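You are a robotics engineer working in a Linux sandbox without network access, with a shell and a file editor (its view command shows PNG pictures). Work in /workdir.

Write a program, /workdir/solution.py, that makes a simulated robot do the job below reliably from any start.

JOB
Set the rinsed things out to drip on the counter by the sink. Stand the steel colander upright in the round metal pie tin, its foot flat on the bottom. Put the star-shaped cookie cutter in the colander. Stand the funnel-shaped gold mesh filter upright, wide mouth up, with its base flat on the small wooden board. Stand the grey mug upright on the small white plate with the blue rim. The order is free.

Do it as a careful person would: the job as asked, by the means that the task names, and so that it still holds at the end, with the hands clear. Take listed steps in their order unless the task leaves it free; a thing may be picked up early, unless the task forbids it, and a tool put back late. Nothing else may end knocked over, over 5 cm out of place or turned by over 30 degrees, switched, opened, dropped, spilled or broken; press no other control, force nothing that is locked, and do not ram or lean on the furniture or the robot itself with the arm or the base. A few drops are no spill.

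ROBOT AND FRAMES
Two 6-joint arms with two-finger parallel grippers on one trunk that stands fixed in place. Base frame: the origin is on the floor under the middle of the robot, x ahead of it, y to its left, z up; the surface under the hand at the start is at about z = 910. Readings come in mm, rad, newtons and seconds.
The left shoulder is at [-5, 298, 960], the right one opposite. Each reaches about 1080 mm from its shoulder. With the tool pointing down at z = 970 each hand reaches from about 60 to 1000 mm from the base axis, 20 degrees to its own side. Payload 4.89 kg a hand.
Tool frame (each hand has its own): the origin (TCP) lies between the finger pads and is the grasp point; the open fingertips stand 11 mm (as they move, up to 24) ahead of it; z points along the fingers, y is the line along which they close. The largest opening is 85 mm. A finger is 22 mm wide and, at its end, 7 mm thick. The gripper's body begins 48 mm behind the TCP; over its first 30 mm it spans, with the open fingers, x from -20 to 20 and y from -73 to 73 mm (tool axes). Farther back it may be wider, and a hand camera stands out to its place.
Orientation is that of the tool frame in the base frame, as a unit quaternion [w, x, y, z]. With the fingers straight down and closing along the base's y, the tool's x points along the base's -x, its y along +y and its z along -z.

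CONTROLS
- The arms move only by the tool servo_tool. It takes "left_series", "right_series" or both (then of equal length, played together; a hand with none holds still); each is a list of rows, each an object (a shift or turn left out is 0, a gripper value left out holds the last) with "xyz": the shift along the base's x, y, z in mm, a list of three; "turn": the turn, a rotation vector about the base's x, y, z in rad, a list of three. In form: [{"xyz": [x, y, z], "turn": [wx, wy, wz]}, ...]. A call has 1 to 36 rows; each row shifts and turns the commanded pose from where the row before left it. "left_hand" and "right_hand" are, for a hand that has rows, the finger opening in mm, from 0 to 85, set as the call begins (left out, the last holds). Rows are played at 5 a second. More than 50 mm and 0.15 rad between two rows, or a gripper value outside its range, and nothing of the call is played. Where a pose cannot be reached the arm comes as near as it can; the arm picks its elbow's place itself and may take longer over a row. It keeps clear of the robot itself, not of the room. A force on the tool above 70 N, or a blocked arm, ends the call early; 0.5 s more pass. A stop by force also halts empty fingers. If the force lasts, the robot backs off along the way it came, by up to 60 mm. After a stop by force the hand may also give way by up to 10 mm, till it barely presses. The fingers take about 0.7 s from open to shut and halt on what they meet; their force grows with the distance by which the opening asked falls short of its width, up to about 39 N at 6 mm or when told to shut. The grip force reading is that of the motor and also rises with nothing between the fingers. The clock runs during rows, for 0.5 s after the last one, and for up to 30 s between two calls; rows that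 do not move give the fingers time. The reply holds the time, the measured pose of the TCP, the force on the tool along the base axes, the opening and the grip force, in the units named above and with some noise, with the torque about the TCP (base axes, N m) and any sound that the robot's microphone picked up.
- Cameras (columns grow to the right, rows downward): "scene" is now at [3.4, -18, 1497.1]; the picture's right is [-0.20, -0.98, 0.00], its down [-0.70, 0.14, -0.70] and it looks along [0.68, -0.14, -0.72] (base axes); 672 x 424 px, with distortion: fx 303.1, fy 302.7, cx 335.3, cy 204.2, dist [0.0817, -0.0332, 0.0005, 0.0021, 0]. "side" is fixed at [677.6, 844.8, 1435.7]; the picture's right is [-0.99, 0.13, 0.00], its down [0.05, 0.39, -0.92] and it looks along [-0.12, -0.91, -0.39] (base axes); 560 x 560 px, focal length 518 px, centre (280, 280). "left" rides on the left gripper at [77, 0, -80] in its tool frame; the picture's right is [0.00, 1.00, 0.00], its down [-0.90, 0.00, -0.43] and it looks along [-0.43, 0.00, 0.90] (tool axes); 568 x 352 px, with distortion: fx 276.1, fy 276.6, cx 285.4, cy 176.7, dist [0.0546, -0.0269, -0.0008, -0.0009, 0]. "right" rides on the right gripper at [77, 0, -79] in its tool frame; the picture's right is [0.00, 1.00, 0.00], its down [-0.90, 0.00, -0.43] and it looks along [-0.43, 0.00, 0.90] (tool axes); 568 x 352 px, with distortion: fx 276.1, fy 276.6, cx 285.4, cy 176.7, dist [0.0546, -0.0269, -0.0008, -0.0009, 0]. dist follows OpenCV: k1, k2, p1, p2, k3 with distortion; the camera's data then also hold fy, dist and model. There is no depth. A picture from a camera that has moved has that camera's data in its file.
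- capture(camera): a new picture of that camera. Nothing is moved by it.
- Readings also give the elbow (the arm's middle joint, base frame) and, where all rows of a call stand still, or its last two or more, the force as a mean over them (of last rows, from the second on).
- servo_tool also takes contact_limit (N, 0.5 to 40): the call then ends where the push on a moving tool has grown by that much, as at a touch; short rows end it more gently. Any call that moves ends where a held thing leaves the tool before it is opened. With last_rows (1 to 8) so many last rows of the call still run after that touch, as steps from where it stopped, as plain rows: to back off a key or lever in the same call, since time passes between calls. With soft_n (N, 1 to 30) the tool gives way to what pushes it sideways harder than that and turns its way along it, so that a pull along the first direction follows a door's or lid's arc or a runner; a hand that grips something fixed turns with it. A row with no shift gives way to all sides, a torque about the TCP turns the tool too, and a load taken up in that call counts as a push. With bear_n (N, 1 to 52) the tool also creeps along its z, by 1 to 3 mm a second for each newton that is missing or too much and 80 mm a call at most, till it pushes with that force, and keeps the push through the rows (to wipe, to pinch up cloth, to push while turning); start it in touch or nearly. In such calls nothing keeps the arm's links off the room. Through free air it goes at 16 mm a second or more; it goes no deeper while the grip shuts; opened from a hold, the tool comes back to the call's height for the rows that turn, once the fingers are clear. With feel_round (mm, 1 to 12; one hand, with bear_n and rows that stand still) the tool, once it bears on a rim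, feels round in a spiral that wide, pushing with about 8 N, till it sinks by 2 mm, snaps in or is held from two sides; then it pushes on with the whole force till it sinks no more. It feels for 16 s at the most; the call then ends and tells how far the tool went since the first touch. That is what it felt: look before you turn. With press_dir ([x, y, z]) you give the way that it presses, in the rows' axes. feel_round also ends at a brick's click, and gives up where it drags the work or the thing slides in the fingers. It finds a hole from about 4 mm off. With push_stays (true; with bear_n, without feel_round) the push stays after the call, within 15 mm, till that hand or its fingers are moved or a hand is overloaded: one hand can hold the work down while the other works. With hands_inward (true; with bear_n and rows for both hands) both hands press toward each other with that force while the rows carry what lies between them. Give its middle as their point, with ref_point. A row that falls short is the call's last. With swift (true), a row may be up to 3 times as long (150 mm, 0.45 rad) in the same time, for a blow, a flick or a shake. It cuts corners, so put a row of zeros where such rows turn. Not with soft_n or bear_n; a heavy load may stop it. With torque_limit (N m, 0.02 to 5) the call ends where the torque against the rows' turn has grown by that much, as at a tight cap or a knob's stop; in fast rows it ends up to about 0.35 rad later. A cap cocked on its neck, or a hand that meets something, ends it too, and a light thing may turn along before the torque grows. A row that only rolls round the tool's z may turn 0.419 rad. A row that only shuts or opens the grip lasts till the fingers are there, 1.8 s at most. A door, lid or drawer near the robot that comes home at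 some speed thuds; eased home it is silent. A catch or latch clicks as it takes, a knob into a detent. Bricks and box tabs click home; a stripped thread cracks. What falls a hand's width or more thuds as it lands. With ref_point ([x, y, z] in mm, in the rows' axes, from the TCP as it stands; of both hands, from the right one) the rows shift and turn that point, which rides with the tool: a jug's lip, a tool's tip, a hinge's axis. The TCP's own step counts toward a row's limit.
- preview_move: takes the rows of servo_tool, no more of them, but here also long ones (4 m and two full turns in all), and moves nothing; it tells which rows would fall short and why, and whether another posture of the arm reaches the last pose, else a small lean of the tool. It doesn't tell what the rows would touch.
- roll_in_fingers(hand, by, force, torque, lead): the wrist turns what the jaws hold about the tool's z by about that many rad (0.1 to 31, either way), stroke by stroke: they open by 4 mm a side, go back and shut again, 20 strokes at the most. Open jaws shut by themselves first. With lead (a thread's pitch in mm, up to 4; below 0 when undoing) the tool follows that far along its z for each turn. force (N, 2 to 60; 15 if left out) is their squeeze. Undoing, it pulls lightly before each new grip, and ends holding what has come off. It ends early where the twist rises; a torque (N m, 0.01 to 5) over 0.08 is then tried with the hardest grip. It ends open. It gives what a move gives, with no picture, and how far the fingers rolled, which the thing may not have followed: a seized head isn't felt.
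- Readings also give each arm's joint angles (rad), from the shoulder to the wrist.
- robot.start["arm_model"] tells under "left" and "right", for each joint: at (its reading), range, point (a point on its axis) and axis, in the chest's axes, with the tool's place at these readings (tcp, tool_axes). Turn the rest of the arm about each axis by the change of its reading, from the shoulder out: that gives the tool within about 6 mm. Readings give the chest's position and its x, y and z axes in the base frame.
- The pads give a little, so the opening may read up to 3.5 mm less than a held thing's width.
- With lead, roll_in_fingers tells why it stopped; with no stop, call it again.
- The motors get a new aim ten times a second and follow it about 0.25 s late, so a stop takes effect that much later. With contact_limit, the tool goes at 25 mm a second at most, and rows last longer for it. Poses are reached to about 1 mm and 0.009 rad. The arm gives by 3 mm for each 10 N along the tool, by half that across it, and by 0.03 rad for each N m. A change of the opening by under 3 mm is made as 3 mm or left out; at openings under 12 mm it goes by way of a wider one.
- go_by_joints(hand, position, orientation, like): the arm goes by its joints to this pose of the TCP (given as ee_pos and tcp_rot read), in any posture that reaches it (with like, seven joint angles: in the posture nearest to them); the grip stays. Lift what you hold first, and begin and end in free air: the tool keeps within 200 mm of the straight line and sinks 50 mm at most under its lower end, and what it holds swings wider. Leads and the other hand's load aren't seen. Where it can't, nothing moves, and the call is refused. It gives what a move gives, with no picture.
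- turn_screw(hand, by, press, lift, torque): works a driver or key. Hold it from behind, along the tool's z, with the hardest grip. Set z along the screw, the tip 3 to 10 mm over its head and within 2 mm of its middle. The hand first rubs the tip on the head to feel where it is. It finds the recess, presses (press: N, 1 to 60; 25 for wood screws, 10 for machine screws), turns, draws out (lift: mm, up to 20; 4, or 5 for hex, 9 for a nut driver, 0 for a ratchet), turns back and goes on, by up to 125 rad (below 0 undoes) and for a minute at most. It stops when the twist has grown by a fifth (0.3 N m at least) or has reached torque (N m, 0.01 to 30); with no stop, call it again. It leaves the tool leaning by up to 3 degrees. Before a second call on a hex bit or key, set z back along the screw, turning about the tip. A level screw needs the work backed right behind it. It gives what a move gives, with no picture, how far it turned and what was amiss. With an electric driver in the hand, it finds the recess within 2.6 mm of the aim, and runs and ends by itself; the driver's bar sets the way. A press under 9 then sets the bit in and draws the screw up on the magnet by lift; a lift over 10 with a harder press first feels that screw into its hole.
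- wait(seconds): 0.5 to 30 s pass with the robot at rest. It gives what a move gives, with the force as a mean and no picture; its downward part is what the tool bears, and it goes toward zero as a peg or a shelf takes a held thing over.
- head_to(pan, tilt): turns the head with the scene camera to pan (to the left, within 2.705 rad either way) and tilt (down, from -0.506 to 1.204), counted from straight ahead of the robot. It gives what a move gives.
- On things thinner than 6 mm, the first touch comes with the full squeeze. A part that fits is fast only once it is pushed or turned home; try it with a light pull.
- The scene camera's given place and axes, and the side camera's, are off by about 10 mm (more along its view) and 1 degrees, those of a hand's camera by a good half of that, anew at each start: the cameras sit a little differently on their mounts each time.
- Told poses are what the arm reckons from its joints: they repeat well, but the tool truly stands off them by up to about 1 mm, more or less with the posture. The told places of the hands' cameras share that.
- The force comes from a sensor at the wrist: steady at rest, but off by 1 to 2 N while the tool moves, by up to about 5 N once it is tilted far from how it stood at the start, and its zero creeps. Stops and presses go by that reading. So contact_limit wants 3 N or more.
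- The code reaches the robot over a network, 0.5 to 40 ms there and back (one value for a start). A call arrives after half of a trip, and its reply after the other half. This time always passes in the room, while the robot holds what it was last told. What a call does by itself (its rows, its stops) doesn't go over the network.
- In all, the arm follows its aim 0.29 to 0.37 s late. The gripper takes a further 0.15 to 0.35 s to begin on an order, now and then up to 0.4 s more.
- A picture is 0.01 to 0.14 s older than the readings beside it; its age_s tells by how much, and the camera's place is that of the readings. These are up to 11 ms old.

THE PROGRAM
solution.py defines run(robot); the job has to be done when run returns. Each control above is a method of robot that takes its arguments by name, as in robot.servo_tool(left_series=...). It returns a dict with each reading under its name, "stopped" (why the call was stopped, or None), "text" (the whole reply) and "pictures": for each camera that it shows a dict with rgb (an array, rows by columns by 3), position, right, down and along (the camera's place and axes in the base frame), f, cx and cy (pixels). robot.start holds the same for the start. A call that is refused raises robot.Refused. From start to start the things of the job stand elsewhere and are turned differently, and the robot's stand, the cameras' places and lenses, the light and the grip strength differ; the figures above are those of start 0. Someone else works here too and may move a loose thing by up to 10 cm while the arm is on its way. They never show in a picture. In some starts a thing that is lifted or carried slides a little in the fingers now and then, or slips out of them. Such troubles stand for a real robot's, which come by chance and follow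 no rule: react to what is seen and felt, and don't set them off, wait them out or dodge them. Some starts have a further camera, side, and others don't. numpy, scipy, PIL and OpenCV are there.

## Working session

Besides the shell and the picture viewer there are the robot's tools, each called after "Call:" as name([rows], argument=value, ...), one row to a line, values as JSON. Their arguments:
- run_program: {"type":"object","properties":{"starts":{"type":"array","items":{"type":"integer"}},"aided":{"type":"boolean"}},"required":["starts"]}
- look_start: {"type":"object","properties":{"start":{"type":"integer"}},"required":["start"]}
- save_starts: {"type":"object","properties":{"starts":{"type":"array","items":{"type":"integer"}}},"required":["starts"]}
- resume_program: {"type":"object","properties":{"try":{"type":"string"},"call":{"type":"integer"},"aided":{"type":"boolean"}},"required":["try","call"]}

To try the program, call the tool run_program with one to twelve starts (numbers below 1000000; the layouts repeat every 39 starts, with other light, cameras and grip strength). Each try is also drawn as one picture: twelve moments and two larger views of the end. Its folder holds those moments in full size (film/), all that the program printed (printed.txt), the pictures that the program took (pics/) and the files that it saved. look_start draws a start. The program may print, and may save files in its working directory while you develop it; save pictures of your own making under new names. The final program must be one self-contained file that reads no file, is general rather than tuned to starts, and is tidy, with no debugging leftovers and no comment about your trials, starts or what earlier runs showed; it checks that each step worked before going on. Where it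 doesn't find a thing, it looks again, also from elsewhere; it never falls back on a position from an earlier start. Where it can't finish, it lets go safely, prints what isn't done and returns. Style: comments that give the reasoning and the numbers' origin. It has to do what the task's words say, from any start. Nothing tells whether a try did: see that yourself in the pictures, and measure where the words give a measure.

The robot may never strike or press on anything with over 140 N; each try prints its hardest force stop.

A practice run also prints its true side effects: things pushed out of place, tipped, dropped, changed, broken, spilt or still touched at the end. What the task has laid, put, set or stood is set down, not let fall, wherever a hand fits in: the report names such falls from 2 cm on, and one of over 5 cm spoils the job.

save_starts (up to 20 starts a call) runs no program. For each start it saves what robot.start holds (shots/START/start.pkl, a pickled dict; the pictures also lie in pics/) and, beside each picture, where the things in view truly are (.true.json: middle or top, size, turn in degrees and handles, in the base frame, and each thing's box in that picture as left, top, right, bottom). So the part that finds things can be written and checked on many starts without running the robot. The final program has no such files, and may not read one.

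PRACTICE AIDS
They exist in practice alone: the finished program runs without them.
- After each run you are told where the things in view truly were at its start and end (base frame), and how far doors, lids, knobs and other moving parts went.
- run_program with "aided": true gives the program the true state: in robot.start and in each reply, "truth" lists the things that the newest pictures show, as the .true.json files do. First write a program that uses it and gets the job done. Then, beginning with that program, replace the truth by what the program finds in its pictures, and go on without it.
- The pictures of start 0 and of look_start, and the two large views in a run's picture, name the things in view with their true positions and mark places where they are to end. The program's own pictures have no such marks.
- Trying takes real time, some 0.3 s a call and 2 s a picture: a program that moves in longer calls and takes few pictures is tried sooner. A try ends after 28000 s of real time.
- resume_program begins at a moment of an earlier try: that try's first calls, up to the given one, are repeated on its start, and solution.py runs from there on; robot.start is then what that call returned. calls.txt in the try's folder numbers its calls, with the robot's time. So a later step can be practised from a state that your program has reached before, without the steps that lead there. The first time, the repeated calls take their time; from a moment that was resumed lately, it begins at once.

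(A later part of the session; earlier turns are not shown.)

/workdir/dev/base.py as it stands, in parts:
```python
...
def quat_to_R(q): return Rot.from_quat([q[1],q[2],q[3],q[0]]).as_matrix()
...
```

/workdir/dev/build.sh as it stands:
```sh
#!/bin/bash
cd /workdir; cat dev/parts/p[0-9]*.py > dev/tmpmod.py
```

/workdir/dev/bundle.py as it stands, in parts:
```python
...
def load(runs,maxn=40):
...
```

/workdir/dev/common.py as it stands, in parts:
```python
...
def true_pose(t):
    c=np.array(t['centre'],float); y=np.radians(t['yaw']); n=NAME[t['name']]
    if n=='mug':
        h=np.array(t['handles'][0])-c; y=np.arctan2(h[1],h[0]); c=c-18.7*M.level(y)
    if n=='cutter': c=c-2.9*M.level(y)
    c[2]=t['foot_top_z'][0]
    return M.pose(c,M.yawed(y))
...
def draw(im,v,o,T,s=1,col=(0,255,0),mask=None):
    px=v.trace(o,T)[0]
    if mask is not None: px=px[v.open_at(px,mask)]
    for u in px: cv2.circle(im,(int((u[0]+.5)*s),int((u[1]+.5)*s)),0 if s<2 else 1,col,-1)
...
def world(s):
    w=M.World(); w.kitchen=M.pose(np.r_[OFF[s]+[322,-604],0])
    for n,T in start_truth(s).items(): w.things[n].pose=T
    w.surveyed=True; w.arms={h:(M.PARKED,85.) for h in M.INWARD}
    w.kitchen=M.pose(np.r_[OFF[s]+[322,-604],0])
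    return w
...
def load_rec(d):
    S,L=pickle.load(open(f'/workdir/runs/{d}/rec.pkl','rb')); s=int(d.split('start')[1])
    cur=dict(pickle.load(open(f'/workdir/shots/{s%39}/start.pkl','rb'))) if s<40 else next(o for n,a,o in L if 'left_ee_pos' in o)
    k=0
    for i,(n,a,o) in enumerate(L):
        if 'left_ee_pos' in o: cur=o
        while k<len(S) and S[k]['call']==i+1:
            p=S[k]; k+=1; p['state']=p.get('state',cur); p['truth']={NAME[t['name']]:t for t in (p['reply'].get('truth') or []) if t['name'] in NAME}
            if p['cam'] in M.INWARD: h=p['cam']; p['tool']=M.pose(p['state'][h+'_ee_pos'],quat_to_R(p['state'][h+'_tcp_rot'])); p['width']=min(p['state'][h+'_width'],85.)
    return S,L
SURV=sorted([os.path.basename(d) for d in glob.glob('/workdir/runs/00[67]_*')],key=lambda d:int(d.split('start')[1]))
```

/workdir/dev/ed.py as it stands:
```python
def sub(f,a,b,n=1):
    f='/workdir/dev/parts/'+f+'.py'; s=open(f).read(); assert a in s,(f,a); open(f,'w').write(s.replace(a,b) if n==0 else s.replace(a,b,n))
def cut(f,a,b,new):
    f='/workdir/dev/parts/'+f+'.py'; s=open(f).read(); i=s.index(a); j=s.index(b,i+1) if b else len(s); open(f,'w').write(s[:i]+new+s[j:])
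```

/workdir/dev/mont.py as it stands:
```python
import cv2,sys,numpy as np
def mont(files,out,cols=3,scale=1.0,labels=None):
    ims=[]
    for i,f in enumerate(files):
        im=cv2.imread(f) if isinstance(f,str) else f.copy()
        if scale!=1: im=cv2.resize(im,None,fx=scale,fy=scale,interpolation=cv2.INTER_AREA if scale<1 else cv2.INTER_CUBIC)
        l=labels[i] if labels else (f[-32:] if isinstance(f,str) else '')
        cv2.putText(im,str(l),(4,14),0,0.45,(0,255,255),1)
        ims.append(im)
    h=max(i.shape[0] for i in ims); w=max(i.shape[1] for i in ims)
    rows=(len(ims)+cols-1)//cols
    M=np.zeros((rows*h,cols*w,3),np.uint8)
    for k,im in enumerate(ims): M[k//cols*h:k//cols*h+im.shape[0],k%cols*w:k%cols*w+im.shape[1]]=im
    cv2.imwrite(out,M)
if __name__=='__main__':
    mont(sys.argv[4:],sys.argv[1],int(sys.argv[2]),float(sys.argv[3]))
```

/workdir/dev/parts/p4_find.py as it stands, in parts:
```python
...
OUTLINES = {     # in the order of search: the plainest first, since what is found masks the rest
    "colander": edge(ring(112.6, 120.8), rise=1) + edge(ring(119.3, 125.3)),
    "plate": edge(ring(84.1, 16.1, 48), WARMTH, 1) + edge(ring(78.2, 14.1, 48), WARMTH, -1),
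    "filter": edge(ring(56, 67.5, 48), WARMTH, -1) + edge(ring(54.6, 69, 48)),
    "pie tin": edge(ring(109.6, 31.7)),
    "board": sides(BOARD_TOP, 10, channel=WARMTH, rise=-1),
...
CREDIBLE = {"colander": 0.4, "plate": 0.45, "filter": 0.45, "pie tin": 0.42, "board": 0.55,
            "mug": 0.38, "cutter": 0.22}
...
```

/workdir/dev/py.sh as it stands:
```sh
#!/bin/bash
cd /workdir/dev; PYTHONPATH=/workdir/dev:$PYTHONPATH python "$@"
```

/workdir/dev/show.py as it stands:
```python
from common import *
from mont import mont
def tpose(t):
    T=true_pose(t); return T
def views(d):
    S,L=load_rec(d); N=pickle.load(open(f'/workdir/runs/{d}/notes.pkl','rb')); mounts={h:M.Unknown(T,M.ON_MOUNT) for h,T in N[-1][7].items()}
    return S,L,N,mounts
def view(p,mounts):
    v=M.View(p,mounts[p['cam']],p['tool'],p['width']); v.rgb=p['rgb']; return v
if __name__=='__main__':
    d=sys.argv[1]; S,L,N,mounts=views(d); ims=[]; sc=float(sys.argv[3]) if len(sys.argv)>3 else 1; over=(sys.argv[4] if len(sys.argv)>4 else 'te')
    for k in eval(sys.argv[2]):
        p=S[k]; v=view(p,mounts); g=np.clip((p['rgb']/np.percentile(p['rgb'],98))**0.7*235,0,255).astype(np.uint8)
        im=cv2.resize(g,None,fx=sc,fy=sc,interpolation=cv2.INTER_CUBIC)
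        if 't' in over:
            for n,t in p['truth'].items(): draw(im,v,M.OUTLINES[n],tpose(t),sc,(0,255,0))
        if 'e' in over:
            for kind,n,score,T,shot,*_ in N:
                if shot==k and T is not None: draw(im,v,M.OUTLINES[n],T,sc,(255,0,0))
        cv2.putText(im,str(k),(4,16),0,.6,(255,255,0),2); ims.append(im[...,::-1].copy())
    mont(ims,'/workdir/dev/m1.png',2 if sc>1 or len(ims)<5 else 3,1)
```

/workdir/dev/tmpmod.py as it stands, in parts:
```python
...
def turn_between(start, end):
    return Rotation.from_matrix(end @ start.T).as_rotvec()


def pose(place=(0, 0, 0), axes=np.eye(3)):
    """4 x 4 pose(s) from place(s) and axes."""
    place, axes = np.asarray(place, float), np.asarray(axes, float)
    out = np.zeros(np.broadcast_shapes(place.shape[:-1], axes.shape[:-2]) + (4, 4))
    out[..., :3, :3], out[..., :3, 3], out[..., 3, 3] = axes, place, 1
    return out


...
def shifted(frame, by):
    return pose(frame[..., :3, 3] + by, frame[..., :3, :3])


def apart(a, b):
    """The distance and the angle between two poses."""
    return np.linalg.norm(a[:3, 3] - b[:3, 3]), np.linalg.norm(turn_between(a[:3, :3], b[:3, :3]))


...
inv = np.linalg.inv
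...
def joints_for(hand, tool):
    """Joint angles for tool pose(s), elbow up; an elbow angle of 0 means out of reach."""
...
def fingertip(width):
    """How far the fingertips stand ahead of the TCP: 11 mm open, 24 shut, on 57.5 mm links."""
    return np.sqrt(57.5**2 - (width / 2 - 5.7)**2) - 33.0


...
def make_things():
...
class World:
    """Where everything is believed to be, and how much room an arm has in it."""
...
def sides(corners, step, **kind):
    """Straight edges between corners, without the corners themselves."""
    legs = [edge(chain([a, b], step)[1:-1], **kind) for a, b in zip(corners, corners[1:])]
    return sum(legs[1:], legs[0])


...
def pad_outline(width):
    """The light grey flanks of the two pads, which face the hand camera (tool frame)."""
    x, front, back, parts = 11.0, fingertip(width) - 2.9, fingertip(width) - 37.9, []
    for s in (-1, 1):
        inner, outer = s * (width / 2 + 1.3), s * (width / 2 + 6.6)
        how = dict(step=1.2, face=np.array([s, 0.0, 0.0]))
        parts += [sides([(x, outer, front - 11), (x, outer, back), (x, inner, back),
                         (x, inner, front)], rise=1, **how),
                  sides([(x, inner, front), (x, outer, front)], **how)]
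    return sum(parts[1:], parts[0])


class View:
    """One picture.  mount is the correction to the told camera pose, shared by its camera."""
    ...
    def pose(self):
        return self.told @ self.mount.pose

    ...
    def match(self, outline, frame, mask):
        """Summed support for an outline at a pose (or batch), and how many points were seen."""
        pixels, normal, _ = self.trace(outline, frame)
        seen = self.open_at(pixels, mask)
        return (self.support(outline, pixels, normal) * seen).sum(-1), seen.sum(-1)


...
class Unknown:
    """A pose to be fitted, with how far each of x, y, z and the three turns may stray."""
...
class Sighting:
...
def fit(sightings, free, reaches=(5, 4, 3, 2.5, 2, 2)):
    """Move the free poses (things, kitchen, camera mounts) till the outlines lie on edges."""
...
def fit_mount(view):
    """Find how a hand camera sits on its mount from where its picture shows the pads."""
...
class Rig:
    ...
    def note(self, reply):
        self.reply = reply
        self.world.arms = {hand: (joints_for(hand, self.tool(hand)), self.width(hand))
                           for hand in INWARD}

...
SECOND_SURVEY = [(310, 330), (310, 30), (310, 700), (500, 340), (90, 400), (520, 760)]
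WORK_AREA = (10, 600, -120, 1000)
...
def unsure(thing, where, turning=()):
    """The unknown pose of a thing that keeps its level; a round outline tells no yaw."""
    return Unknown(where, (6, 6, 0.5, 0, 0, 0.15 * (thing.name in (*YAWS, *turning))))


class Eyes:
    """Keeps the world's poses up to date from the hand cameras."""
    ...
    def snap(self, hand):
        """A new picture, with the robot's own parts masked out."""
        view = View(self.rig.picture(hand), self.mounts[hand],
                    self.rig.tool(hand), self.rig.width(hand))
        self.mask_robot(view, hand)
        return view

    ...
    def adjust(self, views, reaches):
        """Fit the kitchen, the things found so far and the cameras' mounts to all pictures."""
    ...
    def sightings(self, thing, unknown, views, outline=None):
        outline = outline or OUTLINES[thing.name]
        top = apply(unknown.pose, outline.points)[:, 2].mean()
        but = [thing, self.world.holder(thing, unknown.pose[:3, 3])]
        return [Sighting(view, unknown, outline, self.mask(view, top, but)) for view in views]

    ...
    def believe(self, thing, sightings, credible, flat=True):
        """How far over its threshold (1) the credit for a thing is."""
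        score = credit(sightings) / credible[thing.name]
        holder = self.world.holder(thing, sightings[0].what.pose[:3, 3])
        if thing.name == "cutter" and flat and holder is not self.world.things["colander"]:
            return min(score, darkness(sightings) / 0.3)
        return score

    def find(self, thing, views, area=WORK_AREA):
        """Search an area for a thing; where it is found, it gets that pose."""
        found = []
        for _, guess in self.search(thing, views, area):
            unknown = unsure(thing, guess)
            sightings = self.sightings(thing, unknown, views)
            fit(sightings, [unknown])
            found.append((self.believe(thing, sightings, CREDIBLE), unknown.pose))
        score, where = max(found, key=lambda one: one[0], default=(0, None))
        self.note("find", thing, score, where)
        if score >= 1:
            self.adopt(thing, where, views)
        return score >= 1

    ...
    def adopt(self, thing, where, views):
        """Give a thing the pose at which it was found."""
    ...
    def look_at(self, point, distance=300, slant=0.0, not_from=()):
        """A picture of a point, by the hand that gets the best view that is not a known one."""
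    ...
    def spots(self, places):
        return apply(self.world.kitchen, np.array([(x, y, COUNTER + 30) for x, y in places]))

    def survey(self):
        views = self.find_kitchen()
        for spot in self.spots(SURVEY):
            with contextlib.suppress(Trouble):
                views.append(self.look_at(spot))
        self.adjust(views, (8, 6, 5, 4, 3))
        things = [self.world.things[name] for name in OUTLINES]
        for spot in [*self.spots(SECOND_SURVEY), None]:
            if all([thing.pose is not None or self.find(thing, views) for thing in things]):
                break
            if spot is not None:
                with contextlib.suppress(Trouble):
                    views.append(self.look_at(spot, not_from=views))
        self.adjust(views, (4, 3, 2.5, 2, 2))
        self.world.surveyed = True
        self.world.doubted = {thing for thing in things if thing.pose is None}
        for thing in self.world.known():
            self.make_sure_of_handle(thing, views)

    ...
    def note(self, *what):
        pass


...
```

View /workdir/dev/m2.png

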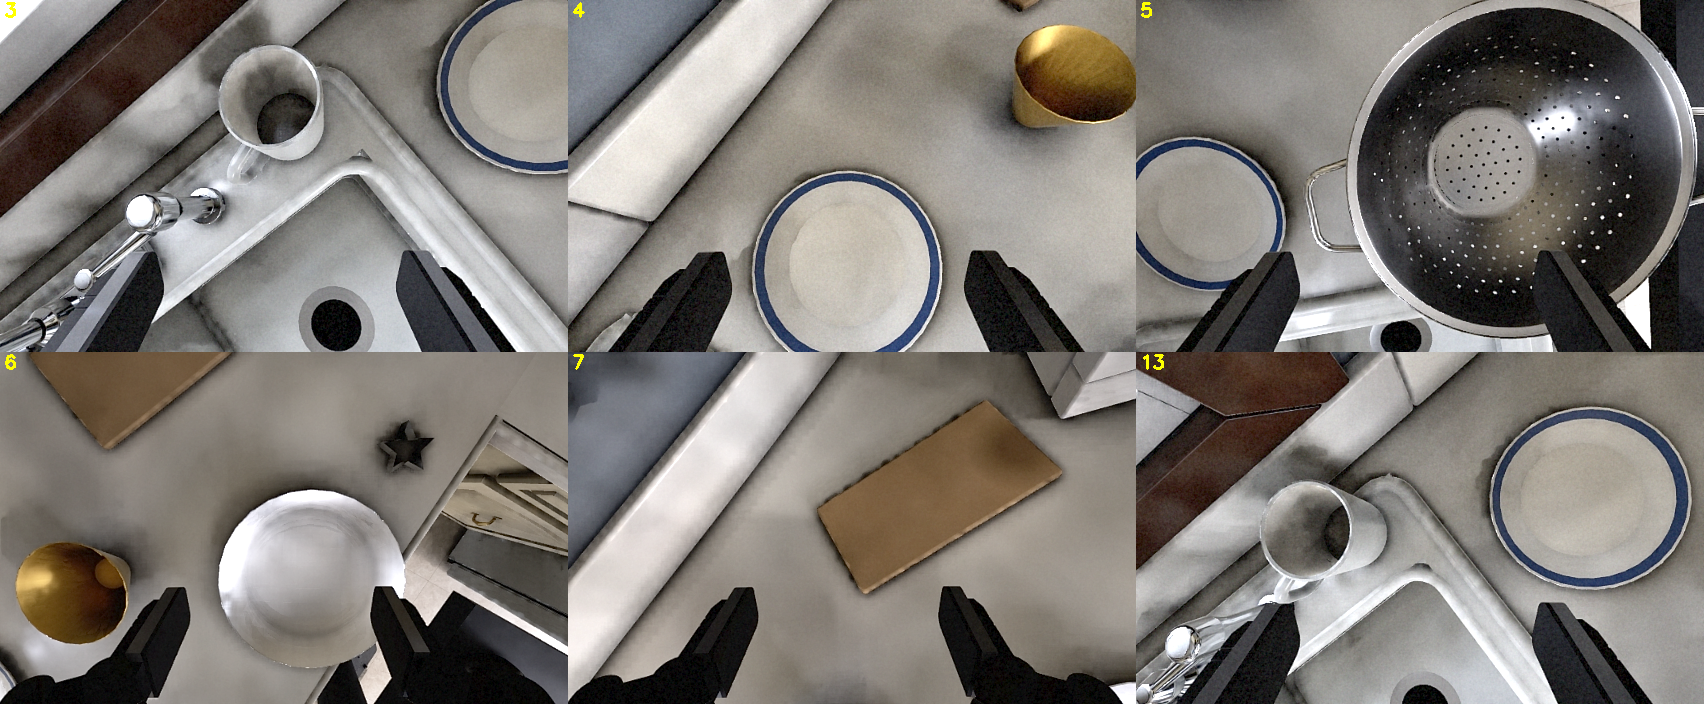

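View /workdir/dev/m1.png

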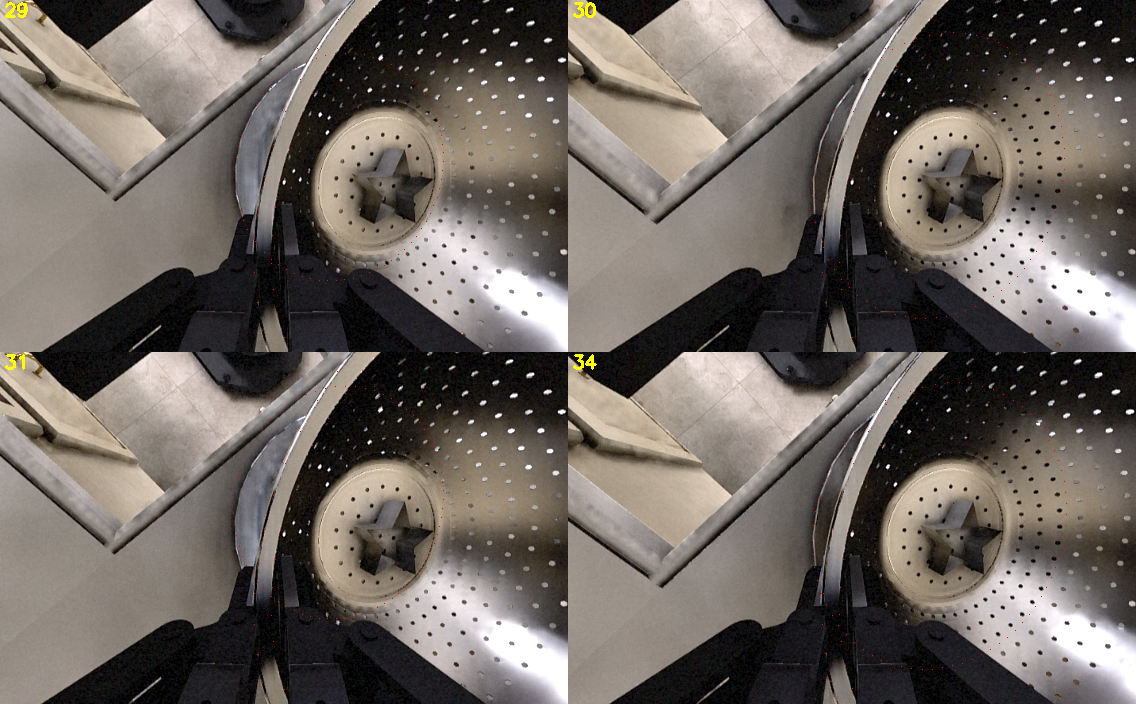

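```bash
cd /workdir/dev; cat > t_m.py <<'EOF'
from show import *
d=sys.argv[1]; S,L,N,mounts=views(d); last=None
for x in N:
    m={h:np.r_[T[:3,3],np.degrees(M.turn_between(np.eye(3),T[:3,:3]))] for h,T in x[7].items()}
    s=str(m)
    if s!=last: print(x[0],x[1],x[4],s)
    last=s
for k in range(0,14):
    p=S[k]
    if p['cam'] not in mounts: continue
    v=view(p,mounts); out=[]
    for n,t in p['truth'].items():
        u=M.unsure(M.make_things()[n],true_pose(t)); s=[M.Sighting(v,u,M.OUTLINES[n],v.blocked)]; M.fit(s,[u]); a,c=v.match(M.OUTLINES[n],u.pose,v.blocked)
        if c>10: out.append(f"{n} {a/c:.2f}x{c/len(M.OUTLINES[n].points):.1f}")
    print(k,p['cam'],'grain',(v.grain*100).round(2).tolist(),out)
EOF
./py.sh t_m.py 020_start59; ./py.sh t_m.py 020_start60 | tail -12
```

```text
find colander 7 {'left': array([ 1.3,  1.3,  8.5,  0.4, -0.1, -0.1]), 'right': array([  2.7,  -2.5, -16.6,   0.1,  -0.3,   0. ])}
handle colander 13 {'left': array([ 1.5, -1.9, 13.9,  0. ,  0.1,  0.1]), 'right': array([  3. ,  -2.9, -16.9,   0.1,  -0.2,   0.2])}
0 left grain [2.440000057220459, 0.5299999713897705] ['filter 0.24x1.0', 'board 0.72x0.3', 'colander 0.59x1.0', 'pie tin 0.85x0.3', 'plate 0.76x1.0']
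1 right grain [1.9800000190734863, 0.30000001192092896] ['filter 0.75x1.0', 'board 0.60x1.0', 'colander 0.64x1.0', 'pie tin 0.78x1.0', 'cutter 0.48x1.0', 'plate 0.44x1.0']
3 left grain [2.009999990463257, 0.49000000953674316] ['mug 0.57x1.0', 'plate 0.97x0.5']
4 left grain [1.159999966621399, 0.49000000953674316] ['filter 0.74x0.9', 'plate 0.97x0.9']
5 left grain [2.390000104904175, 0.75] ['colander 0.79x1.0', 'plate 0.81x0.8']
6 right grain [0.9900000095367432, 0.2800000011920929] ['filter 0.91x1.0', 'board 0.95x0.4', 'pie tin 0.71x1.0', 'cutter 0.61x1.0']
7 right grain [0.8100000023841858, 0.27000001072883606] ['board 0.95x1.0']
8 right grain [0.8100000023841858, 0.25] ['filter 0.95x1.0', 'board 0.95x0.5', 'pie tin 0.82x0.8', 'cutter 0.59x0.3', 'plate 0.82x0.5']
9 right grain [0.8500000238418579, 0.25] ['filter 0.48x0.4', 'board 0.96x1.0', 'pie tin 0.53x0.3', 'cutter 0.60x0.3']
10 left grain [1.600000023841858, 0.44999998807907104] ['colander 0.80x0.4', 'plate 0.98x0.7']
11 right grain [0.800000011920929, 0.23999999463558197] ['filter 0.65x0.6', 'board 0.85x0.7', 'plate 0.99x0.3']
12 right grain [1.2699999809265137, 0.2800000011920929] ['filter 0.94x0.5', 'colander 0.75x0.3', 'pie tin 0.64x1.0', 'cutter 0.63x1.0', 'plate 0.78x0.4']
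13 left grain [1.7000000476837158, 0.5199999809265137] ['mug 0.58x1.0', 'plate 0.97x1.0']
1 right grain [1.4199999570846558, 0.3100000023841858] ['filter 0.57x1.0', 'board 0.80x1.0', 'colander 0.77x0.6', 'pie tin 0.91x1.0', 'cutter 0.45x1.0', 'plate 0.47x1.0']
3 left grain [2.1700000762939453, 0.6000000238418579] ['mug 0.57x1.0', 'plate 0.98x0.4']
4 left grain [1.6699999570846558, 0.6299999952316284] ['filter 0.84x1.0', 'board 0.79x0.5', 'colander 0.35x0.1', 'pie tin 0.57x0.3', 'cutter 0.39x0.6', 'plate 0.88x1.0']
5 left grain [2.450000047683716, 0.8399999737739563] ['colander 0.89x0.5', 'plate 0.95x0.6']
6 right grain [1.100000023841858, 0.30000001192092896] ['board 0.92x0.2', 'pie tin 0.87x1.0', 'cutter 0.60x1.0']
7 right grain [1.0099999904632568, 0.3199999928474426] ['filter 0.68x0.5', 'board 0.89x1.0', 'pie tin 0.60x0.3', 'cutter 0.66x0.5']
8 right grain [0.8899999856948853, 0.3100000023841858] ['board 0.94x0.2', 'pie tin 0.70x0.2', 'cutter 0.62x1.0']
9 right grain [1.0800000429153442, 0.4300000071525574] ['cutter 0.56x1.0']
10 right grain [0.9900000095367432, 0.38999998569488525] ['cutter 0.56x1.0']
11 right grain [0.9399999976158142, 0.3400000035762787] ['board 0.93x0.2', 'cutter 0.37x1.0']
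12 right grain [0.7099999785423279, 0.23999999463558197] ['board 0.95x0.3', 'pie tin 0.81x0.6', 'cutter 0.46x1.0']
13 right grain [0.8500000238418579, 0.27000001072883606] ['board 0.95x0.3', 'pie tin 0.60x1.0', 'cutter 0.50x1.0']
```

```bash
cd /workdir/dev; ls ../runs | cut -d_ -f1 | uniq -c | tr '\n' ' '; cat > t_m2.py <<'EOF'
from show import *
for d in sorted(glob.glob('/workdir/runs/0*')):
    d=os.path.basename(d)
    if not os.path.exists(f'/workdir/runs/{d}/notes.pkl') or d[:3]<'010': continue
    N=pickle.load(open(f'/workdir/runs/{d}/notes.pkl','rb'))
    if not N or len(N[0])<9: continue
    a,b=N[0][7],N[-1][7]; dm=[(M.inv(a[h])@b[h])[:3,3] for h in a]
    first={}
    for x in N:
        if x[0]=='find' and x[1] not in first: first[x[1]]=x[2]
    lo=min(first,key=first.get)
    if max(np.linalg.norm(dm,axis=1))>2.5 or first[lo]<1.15: print(d,dm[0],dm[1],lo,round(first[lo],2))
EOF
./py.sh t_m2.py
```

```text
      1 003       1 004       1 006      11 007       1 008       1 009       6 010       8 011      12 012      11 013       8 014       4 015       6 016      12 017       6 018       3 019      12 020 011_start13 [ 0.1  0.1 -0.3] [-0.1  0.3 -0.6] mug 1.15
014_start17 [ 0.   0.1 -0.1] [-0.   0.   0.2] mug 1.14
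014_start31 [ 0.1  0.1 -0.5] [-0.  -0.1  0.2] mug 1.12
020_start59 [ 0.2 -3.2  5.4] [ 0.3 -0.3 -0.3] colander 0.89
020_start66 [-0.  -0.1 -0.1] [ 0.   0.5 -0.8] pie tin 1.06
```

```bash
cd /workdir/dev; cat > /tmp/e.py <<'EOF'
from ed import *
cut('p7_eyes','''        things = [self.world.things[name] for name in OUTLINES]''','''        self.world.surveyed = True''','''        for spot in self.spots(SECOND_SURVEY):
            if self.find_all(views):
                break
            with contextlib.suppress(Trouble):
                views.append(self.look_at(spot, not_from=views))
        else:
            self.find_all(views)
''')
sub('p7_eyes','''        self.world.doubted = {thing for thing in things if thing.pose is None}''','''        self.world.doubted = {thing for thing in self.world.things.values() if thing.pose is None}''')
sub('p7_eyes','''    def survey(self):
''','''    def find_all(self, views):
        """Search for all that is still missing; tells whether everything is found."""
        things = [self.world.things[name] for name in OUTLINES]
        # Likely finds are good enough to set the cameras' mounts right; then they have to be plain.
        likely = [thing for thing in things if thing.pose is None and self.find(thing, views, least=0.8)]
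        self.adjust(views, (4, 3, 2.5, 2, 2))
        for thing in likely:
            score = self.believe(thing, self.sightings(thing, Unknown(thing.pose), views), CREDIBLE)
            self.note("plain", thing, score, thing.pose)
            if score < 1:
                thing.pose = None
        return all(thing.pose is not None for thing in things)

    def survey(self):
        """Find the kitchen and the things, with more pictures if some are missing."""
''')
sub('p7_eyes','def find(self, thing, views, area=WORK_AREA):','def find(self, thing, views, area=WORK_AREA, least=1.0):')
sub('p7_eyes','''        self.note("find", thing, score, where)
        if score >= 1:
            self.adopt(thing, where, views)
        return score >= 1''','''        self.note("find", thing, score, where)
        if score >= least:
            self.adopt(thing, where, views)
        return score >= least''')
EOF
./py.sh /tmp/e.py; bash build.sh; cat > t_surv.py <<'EOF'
from show import *
class Done(Exception): pass
for d in sorted([x for g in sys.argv[1].split(',') for x in glob.glob('/workdir/runs/'+g)],key=lambda d:int(d.split('start')[1])):
    d=os.path.basename(d); S,L,N,mounts=views(d); w=M.World(); k=[0]; truth={}
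    class R:
        def picture(self,cam):
            p=S[k[0]]; k[0]+=1; assert p['cam']==cam,(p['cam'],cam); self.p=p; truth.update(p['truth']); st=p['state']
            w.arms={h:(M.joints_for(h,M.pose(st[h+'_ee_pos'],quat_to_R(st[h+'_tcp_rot']))),min(st[h+'_width'],85.)) for h in M.INWARD}
            return p
        def tool(self,h): return self.p['tool']
        def width(self,h): return self.p['width']
    E=M.Eyes(R(),w); E.look_at=lambda *a,**kw: E.snap(S[k[0]]['cam']); out=[]
    E.note=lambda kind,t,s,T: out.append((kind,t.name,s))
    E.make_sure_of_handle=lambda *a: None
    t0=time.time(); E.survey()
    err={n:np.linalg.norm((t.pose-true_pose(truth[n]))[:2,3]) if t.pose is not None else -1 for n,t in w.things.items()}
    print(d,k[0],f'{time.time()-t0:.0f}s',' '.join(f'{kind[0]}:{n}:{s:.2f}' for kind,n,s in out if kind!='handle' and s<1.25),'maxerr %.1f'%max(err.values()),[ (M.inv(E.mounts[h].pose)@mounts[h].pose)[:3,3] for h in mounts],flush=True)
EOF
./py.sh t_surv.py '020_start5*' > /tmp/o1 &  ./py.sh t_surv.py '020_start6*' > /tmp/o2; wait; cat /tmp/o1 /tmp/o2
```

```text
020_start53 8 11s f:board:0.94 p:board:1.08 maxerr 14.6 [array([ 0.1, -0.1,  0.6]), array([-2.6, 19.7,  0.7])]
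020_start54 8 11s f:mug:1.19 f:cutter:1.16 maxerr 6.1 [array([-0.2,  0.2, -0.6]), array([-3.3,  7.2,  0.9])]
020_start56 13 22s f:filter:1.09 f:pie tin:0.59 f:board:0.69 f:cutter:1.25 p:filter:1.06 f:pie tin:0.61 f:board:0.84 p:board:0.84 f:pie tin:0.60 f:board:0.86 p:board:0.89 f:pie tin:0.62 f:board:0.93 p:board:0.98 f:pie tin:0.84 f:board:1.08 p:pie tin:0.92 p:board:1.11 f:pie tin:1.10 maxerr 93.8 [array([-0.1, -0.4,  0.2]), array([-1. ,  8.8,  5.9])]
020_start57 14 28s f:pie tin:0.58 f:board:0.46 f:pie tin:0.69 f:board:0.39 f:pie tin:0.55 f:board:0.39 f:pie tin:0.55 f:board:0.39 f:pie tin:0.56 f:board:0.42 f:pie tin:0.57 f:board:0.42 f:pie tin:0.61 f:board:0.42 maxerr 128.7 [array([-0. , -0.4,  0.7]), array([ 6.5, 11. , 21.4])]
020_start59 13 19s f:colander:0.94 f:plate:0.52 f:filter:0.88 f:mug:0.96 p:colander:0.98 p:filter:0.89 p:mug:1.04 f:colander:1.05 f:plate:0.39 p:colander:1.08 f:plate:0.69 f:plate:0.71 f:plate:0.77 f:plate:0.85 p:plate:1.03 maxerr 4.0 [array([-0.4, -2.7,  5.1]), array([-0.5, -0.3,  0.1])]
020_start60 8 12s  maxerr 1.7 [array([ 0.2,  0.2, -0.3]), array([-0.9, -1.1,  0. ])]
020_start61 8 11s f:board:1.18 maxerr 8.7 [array([-0.2,  0.2,  0.3]), array([ 0.4, 10. , -0. ])]
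020_start62 9 11s f:filter:0.93 f:pie tin:1.16 f:board:0.91 p:filter:0.99 p:pie tin:1.12 p:board:1.02 f:filter:1.00 p:filter:1.00 maxerr 9.3 [array([0.2, 0. , 0.1]), array([ 7.1,  4.7, -7.8])]
020_start65 8 9s  maxerr 4.6 [array([0.1, 0. , 0.2]), array([-1.6,  6.9,  1.6])]
020_start66 14 38s f:colander:0.79 f:filter:0.67 f:pie tin:0.84 f:board:0.49 p:pie tin:0.88 f:colander:0.81 f:filter:0.68 f:pie tin:1.00 f:board:0.48 p:colander:0.84 p:pie tin:0.81 f:colander:0.83 f:filter:0.61 f:pie tin:0.94 f:board:0.50 p:colander:0.85 p:pie tin:0.92 f:colander:0.84 f:filter:0.61 f:pie tin:0.92 f:board:0.57 p:colander:0.86 p:pie tin:0.94 f:colander:0.86 f:filter:0.62 f:pie tin:1.08 f:board:0.59 p:colander:0.87 p:pie tin:0.98 f:colander:0.87 f:filter:0.66 f:pie tin:1.01 f:board:0.52 p:colander:0.89 p:pie tin:1.00 f:colander:0.89 f:filter:0.64 f:pie tin:1.06 f:board:0.48 p:colander:0.90 p:pie tin:1.11 maxerr 208.7 [array([-3.4, -1. ,  1.4]), array([ 4.8,  9.3, 11. ])]
020_start67 8 10s  maxerr 2.0 [array([-1.8, -2.2, -1.3]), array([-0. , -0. , -0.1])]
020_start68 8 11s  maxerr 2.1 [array([0., 0., 0.]), array([-1.1,  1.3,  0.3])]
```

```bash
cd /workdir/dev; cat rec.py | head -60; python - <<'EOF'
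import pickle
S,L=pickle.load(open('/workdir/runs/020_start53/rec.pkl','rb'))
for p in S[:4]: print(p['cam'],p['call'],'state' in p, p['position'], p.get('state',{}).get(p['cam']+'_ee_pos'))
EOF
```

```text
# ======== development only
import pickle, time
class Rec:
    def __init__(s,r): s.r=r; s.start=r.start; s.Refused=r.Refused; s.shots=[]; s.log=[]; s.truth={}; s.see(r.start)
    def see(s,o):
        for t in (o.get('truth') or []): s.truth[t['name']]=t
    def __getattr__(s,n):
        f=getattr(s.r,n)
        def g(**k):
            o=f(**k); s.last=o; s.see(o)
            s.log.append((n,{a:b for a,b in k.items()},{a:b for a,b in o.items() if a not in('pictures',)}))
            if n=='capture':
                p=dict(o['pictures'][k['camera']]); p['cam']=k['camera']; p['reply']={a:b for a,b in o.items() if a!='pictures'}; p['call']=len(s.log); s.shots.append(p)
            return o
        return g
    def save(s): pickle.dump((s.shots,s.log),open('rec.pkl','wb'))
left 1 False [ 309.8  -33.  1376.7] None
right 2 False [ 266.4 -324.7 1401. ] None
scene 3 False [  10.8  -21.8 1512.5] None
left 7 False [ 821.5   99.6 1232.7] None
```

```bash
cd /workdir/dev; python - <<'EOF'
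s=open('common.py').read()
s=s.replace("""    return S,L
SURV""","""    if s>=40:
        from scipy.spatial.transform import Rotation as Rt
        told=lambda p: M.pose(p['position'],Rt.from_matrix(np.array([p['right'],p['down'],p['along']],float).T).as_matrix())
        st=dict(S[0]['state'])
        for p in S[:2]:
            q=next((q for q in S[3:] if q['cam']==p['cam']),None)
            if q is None: continue
            p['tool']=told(p)@M.inv(told(q))@q['tool']; h=p['cam']
            st[h+'_ee_pos']=p['tool'][:3,3]; st[h+'_tcp_rot']=np.roll(Rt.from_matrix(p['tool'][:3,:3]).as_quat(),1)
        for p in S[:3]: p['state']=st
    return S,L
SURV""")
open('common.py','w').write(s)
EOF
./py.sh t_surv.py '020_start5*' > /tmp/o1 &  ./py.sh t_surv.py '020_start6*' > /tmp/o2; wait; cat /tmp/o1 /tmp/o2
```

```text
020_start53 8 11s  maxerr 1.7 [array([-1.2, -1.4,  0.3]), array([-0.1,  1.1,  0.3])]
020_start54 8 10s  maxerr 1.9 [array([ 0.2, -0.8, -0. ]), array([-0.6, -0.7,  0.2])]
020_start56 8 10s f:board:1.15 p:board:1.16 maxerr 3.7 [array([0.2, 0.3, 0.1]), array([ 1.1, -0.6, -0.2])]
020_start57 8 10s  maxerr 1.3 [array([-1.1,  0. ,  0.1]), array([0.4, 0.9, 0.4])]
020_start59 8 11s  maxerr 2.5 [array([-0.8,  0.4, -1.7]), array([0.4, 0.1, 0.4])]
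020_start60 8 11s  maxerr 1.4 [array([ 0.3, -1.3, -0.2]), array([-0.8, -0.5,  0.2])]
020_start61 8 11s  maxerr 2.2 [array([-0.3, -1.5, -0.1]), array([-1.5, -0.8, -0.1])]
020_start62 8 10s  maxerr 3.0 [array([-1. , -0.3,  0.1]), array([0.3, 1. , 0.2])]
020_start65 8 10s  maxerr 1.7 [array([ 0.2, -1.2,  0. ]), array([-1.2, -0.1,  0.1])]
020_start66 8 10s f:pie tin:1.20 maxerr 2.9 [array([-1. , -0.8,  0.3]), array([-0.3,  0.6,  0.6])]
020_start67 8 10s  maxerr 2.3 [array([-1.7, -2.3, -1.2]), array([-0.7, -0.8, -0.1])]
020_start68 8 11s  maxerr 1.9 [array([-1.2, -0.4,  0.2]), array([0.3, 0.8, 0.1])]
```

```bash
cd /workdir/dev; cat > t_off.py <<'EOF'
from show import *
for d in ['017_start38','019_start4','019_start23']:
    S,L,N,mounts=views(d); off={}; out=[]
    for p in S:
        if p['cam'] not in mounts: continue
        v=view(p,mounts); o=M.inv(v.tool)@v.told; off.setdefault(p['cam'],o)
        a,b=M.apart(v.tool,v.told@M.inv(off[p['cam']])); out.append((a,np.degrees(b)))
    out=np.array(out); print(d,'mm',np.round(np.percentile(out[:,0],[50,90,100]),2).tolist(),'deg',np.round(np.percentile(out[:,1],[50,90,100]),2).tolist(), np.round(out[:12,0],1).tolist())
print(S[5]['right'],S[5]['position'])
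EOF
./py.sh t_off.py
```

```text
017_start38 mm [0.59, 1.01, 1.09] deg [0.12, 0.2, 0.29] [0.0, 0.0, 0.3, 0.8, 0.6, 0.5, 0.6, 0.5, 0.6, 0.6, 0.2, 0.3]
019_start4 mm [0.7, 1.38, 1.53] deg [0.14, 0.21, 0.26] [0.0, 0.0, 0.4, 0.7, 0.5, 1.4, 1.2, 0.7, 0.2, 0.5, 0.7, 0.5]
019_start23 mm [0.57, 1.12, 1.31] deg [0.14, 0.21, 0.29] [0.0, 0.0, 0.8, 0.4, 0.4, 0.8, 1.1, 0.6, 0.5, 0.6, 0.6, 0.4]
[-1.   0.2  0. ] [ 489.3  -69.5 1240.9]
```

Call:
save_starts(starts=[59])

```text
shots/59: start.pkl, pics/000_scene.true.json, pics/000_right.true.json, pics/000_left.true.json, pics/000_side.true.json
```

```bash
cd /workdir/dev; python - <<'EOF'
s=open('common.py').read()
s=s.replace("""cur=dict(pickle.load(open(f'/workdir/shots/{s%39}/start.pkl','rb'))) if s<40 else""","""have=os.path.exists(f'/workdir/shots/{s}/start.pkl')
    cur=dict(pickle.load(open(f'/workdir/shots/{s}/start.pkl','rb'))) if have else""").replace("    if s>=40:\n        from","    if not have:\n        from")
open('common.py','w').write(s)
EOF
./py.sh t_surv.py '020_start59'; cat > t_fm.py <<'EOF'
from show import *
import itertools
d=sys.argv[1]; S,L,N,mounts=views(d); p=S[int(sys.argv[2])]
m=M.Unknown(np.eye(4),M.ON_MOUNT); v=M.View(p,m,p['tool'],p['width']); o=M.pad_outline(v.width); clear=0*v.blocked
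sideways, ahead = np.arange(-12, 12.1, 0.8), np.arange(-24, 24.1, 1.5)
shifts = np.array(list(itertools.product(sideways, sideways, ahead)))
trials = M.shifted(v.tool, -shifts @ v.pose[:3, :3].T)
scores = np.concatenate([v.match(o[::2], part, clear)[0] for part in np.array_split(trials, 8)])/len(o.points)*2
for i in np.argsort(-scores)[:8]: print(shifts[i],round(scores[i],2))
print(M.fit_mount(v),m.pose[:3,3],'final',mounts[p['cam']].pose[:3,3])
im=np.clip((p['rgb']/np.percentile(p['rgb'],70))**0.6*235,0,255).astype(np.uint8); sc=4
im=cv2.resize(im,None,fx=sc,fy=sc,interpolation=cv2.INTER_CUBIC); draw(im,v,o,v.tool,sc,(255,0,0)); m.pose=mounts[p['cam']].pose; draw(im,v,o,v.tool,sc,(0,255,0))
cv2.imwrite('m1.png',im[900:,200:-200,::-1])
EOF
./py.sh t_fm.py 020_start59 0
```

```text
020_start59 8 12s f:colander:0.89 f:plate:0.96 f:mug:0.99 p:mug:1.22 maxerr 3.1 [array([ 0.2, -0.4,  0.5]), array([ 0.2, -0.5,  0. ])]
[ 1.6 -2.4 15. ] 0.78
[ 1.6 -1.6 13.5] 0.77
[ 1.6 -3.2 16.5] 0.75
[ 0.8 -2.4 15. ] 0.74
[ 1.6 -0.8 12. ] 0.74
[ 0.8 -1.6 13.5] 0.71
[ 0.8 -3.2 16.5] 0.7
[ 1.6  0.  10.5] 0.69
0.6322518265643648 [1.1 1.6 6.5] final [ 1.5 -1.9 13.9]
```

View /workdir/dev/m1.png

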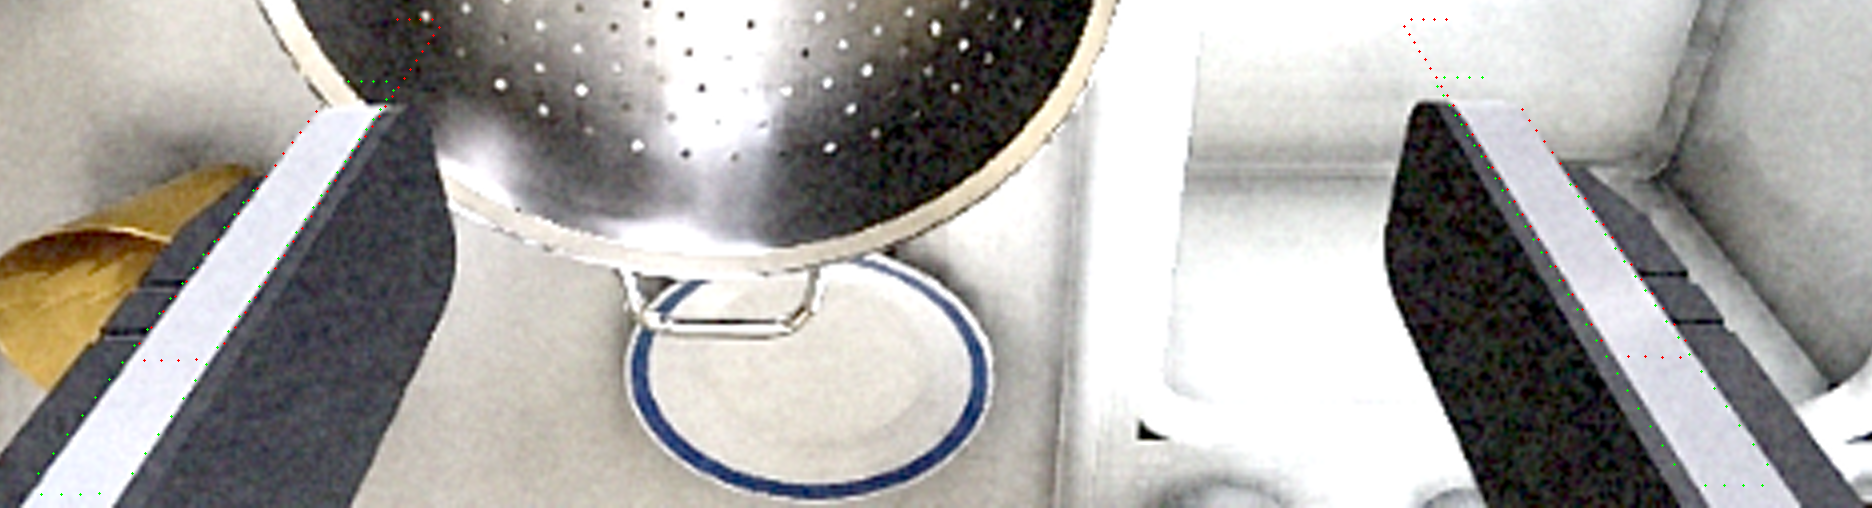

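```bash
cd /workdir/dev; cat > t_fm2.py <<'EOF'
from show import *
import itertools
old=M.pad_outline
def mk(step):
    def po(width):
        x, front, back, parts = 11.0, M.fingertip(width) - 2.9, M.fingertip(width) - 37.9, []
        for s in (-1, 1):
            inner, outer = s * (width / 2 + 1.3), s * (width / 2 + 6.6)
            face=np.array([s, 0.0, 0.0])
            parts += [M.sides([(x, outer, front - 11), (x, outer, back), (x, inner, back),(x, inner, front)],1.2, rise=1, face=face),
                      M.sides([(x, inner, front), (x, outer, front)], step, face=face)]
        return sum(parts[1:], parts[0])
    return po
done=set(); R=[]
for d in sorted(glob.glob('/workdir/runs/0[12]*'),reverse=True):
    d=os.path.basename(d); s=int(d.split('start')[1])
    if s in done or not os.path.exists(f'/workdir/shots/{s}/start.pkl') or s%2!=int(sys.argv[1]): continue
    N=pickle.load(open(f'/workdir/runs/{d}/notes.pkl','rb'))
    if not N: continue
    done.add(s); S,L,N,mounts=views(d)
    for p in S[:2]:
        r=[]
        for step in (1.2,0.35):
            M.pad_outline=mk(step); m=M.Unknown(np.eye(4),M.ON_MOUNT); v=M.View(p,m,p['tool'],p['width']); M.fit_mount(v); r.append(m.pose[:3,3]-mounts[p['cam']].pose[:3,3])
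        R.append(r)
        if np.abs(r).max()>1.5: print(d,p['cam'],mounts[p['cam']].pose[:3,3],r[0],r[1],flush=True)
R=np.array(R); print(len(R),np.round(np.abs(R).mean(0),2).tolist())
EOF
./py.sh t_fm2.py 0 > /tmp/o1 &  ./py.sh t_fm2.py 1 > /tmp/o2; wait; cat /tmp/o1 /tmp/o2
```

```text
015_start8 left [ -3.7   1.6 -18.6] [ 1.7 -0.5  0.9] [ 1.6 -0.5  1. ]
013_start34 right [ -3.6   3.7 -14.7] [ 0.9 -0.7  1. ] [ 0.9 -1.2  1.8]
012_start18 left [ -2.1   8.5 -14.9] [ 0.6 -1.9  0.8] [ 0.5 -3.   2.8]
010_start6 left [ 0.2 -0.7 21.7] [-0.9  2.3 -6.5] [-0.9  1.2 -4.1]
38 [[0.54, 0.48, 0.74], [0.53, 0.52, 0.84]]
020_start59 left [ 1.5 -1.9 13.9] [-0.4  3.5 -7.4] [-0.3 -0.2  1. ]
016_start33 left [-4.7 -5.2 16.9] [ 0.1  3.6 -7.8] [-0.   0.4 -0.5]
013_start25 right [-4.7 -5.2 10.5] [ 1.3  1.3 -1.9] [ 1.4  1.1 -1.6]
012_start9 left [  0.7   4.8 -14.2] [ 0.3 -1.3  1.5] [ 0.3 -1.3  1.7]
012_start7 left [-3.4 -1.4  6. ] [ 1.1  1.2 -1.5] [ 1.1  1.2 -1.3]
010_start5 right [ 2.4  2.2 -5.7] [-0.6 -0.4  1.5] [-0.7 -0.4  1.6]
40 [[0.52, 0.62, 0.85], [0.53, 0.49, 0.6]]
```

```bash
cd /workdir/dev; cat > /tmp/e.py <<'EOF'
from ed import *
cut('p3_see','''        how = dict(step=1.2''','''    return sum(parts[1:], parts[0])''','''        face = np.array([s, 0.0, 0.0])
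        # The short front edge gets more points: it alone keeps a fit from sliding along the pads.
        parts += [sides([(x, outer, front - 11), (x, outer, back), (x, inner, back), (x, inner, front)],
                        1.2, rise=1, face=face),
                  sides([(x, inner, front), (x, outer, front)], 0.35, face=face)]
''')
EOF
./py.sh /tmp/e.py; cat build.sh mk.sh x4.py; bash build.sh; awk 'length>104{print FILENAME":"FNR": "length}' parts/*.py | tr '\n' ' '; python -m pyflakes tmpmod.py 2>&1 | head; grep -n "\.note(" parts/*.py | cut -c1-140
```

```text
#!/bin/bash
cd /workdir; cat dev/parts/p[0-9]*.py > dev/tmpmod.py
#!/bin/bash
cd /workdir; bash dev/build.sh; cat dev/tmpmod.py dev/rec.py dev/x4.py > solution.py; python -c "import solution"

NAME={'colander':'colander','pie tin':'pie tin','star cookie cutter':'cutter','mesh filter cone':'filter','small board':'board','grey mug':'mug','side plate':'plate'}
_run=run
def run(robot):
    r=Rec(robot); notes=[]; lines=[]
    def note(self,kind,thing,score,T):
        t={NAME.get(n):v for n,v in r.truth.items()}.get(thing.name); s=f'#{len(r.log)} p{len(r.shots)-1} {kind} {thing.name} {score:.2f}'
        if T is not None:
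            s+=f' at {np.round(T[:3,3],1).tolist()} yaw {np.degrees(heading(T)):.0f} lean {np.degrees(lean(T)):.1f}'
            if t:
                c=apply(T,np.array([[{'mug':18.7,'cutter':0}.get(thing.name,0),0,t['size'][2]/2]]))[0]
                s+=f" err {np.round(c-t['centre'],1).tolist()} true yaw {t['yaw']:.0f} tilt {t['tilt']}"
        lines.append(s); notes.append((kind,thing.name,score,T,len(r.shots)-1,len(r.log),{n:x.pose for n,x in self.world.things.items()},{h:m.pose for h,m in self.mounts.items()},self.world.kitchen))
    Eyes.note=note
    play=Rig.play
    def play2(self,hand,tools,**o):
        try: return play(self,hand,tools,**o)
        finally:
            R=self.reply; st=R['stopped']
            lines.append(f"#{len(r.log)} t{R['t']} {hand[0]} n{len(tools)} {o if o else ''} -> {R[hand+'_ee_pos']} F{R[hand+'_contact_force']} w{R[hand+'_width']} {st or ''} {R.get('sound') or ''}")
    Rig.play=play2
    try: _run(r)
    finally:
        r.save(); pickle.dump(notes,open('notes.pkl','wb')); open('trace.txt','w').write('\n'.join(lines)+'\n')
parts/p3_see.py:19: 106 parts/p4_find.py:226: 107 parts/p4_find.py:281: 106 parts/p5_plan.py:15: 108 parts/p5_plan.py:106: 108 parts/p5_plan.py:145: 105 parts/p5_plan.py:168: 108 parts/p5_plan.py:232: 110 parts/p7_eyes.py:67: 108 parts/p7_eyes.py:151: 109 parts/p7_eyes.py:185: 110 parts/p7_eyes.py:258: 115 parts/p7_eyes.py:269: 105 parts/p8_job.py:147: 106 parts/p8_job.py:212: 108 parts/p8_job.py:220: 105 
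python3.13: No module named pyflakes
parts/p6_rig.py:13:        self.note(robot.start)
parts/p6_rig.py:35:        self.note(self.robot.servo_tool(**{hand + "_series": rows}, **options))
parts/p7_eyes.py:122:        self.note("find", thing, score, where)
parts/p7_eyes.py:149:        self.note("askew", thing, score, where)
parts/p7_eyes.py:185:        self.note("handle", thing, scores.max() - np.roll(scores, -scores.argmax())[12:-12].max(), thing.pose)
parts/p7_eyes.py:206:        self.note("confirm", thing, score, unknown.pose @ attitude)
parts/p7_eyes.py:237:        self.note("load", thing, score, where)
parts/p7_eyes.py:273:            self.note("plain", thing, score, thing.pose)
parts/p8_job.py:166:        self.eyes.note("touch", self.thing, self.thing.place[2] - foot[2], self.thing.pose)
```

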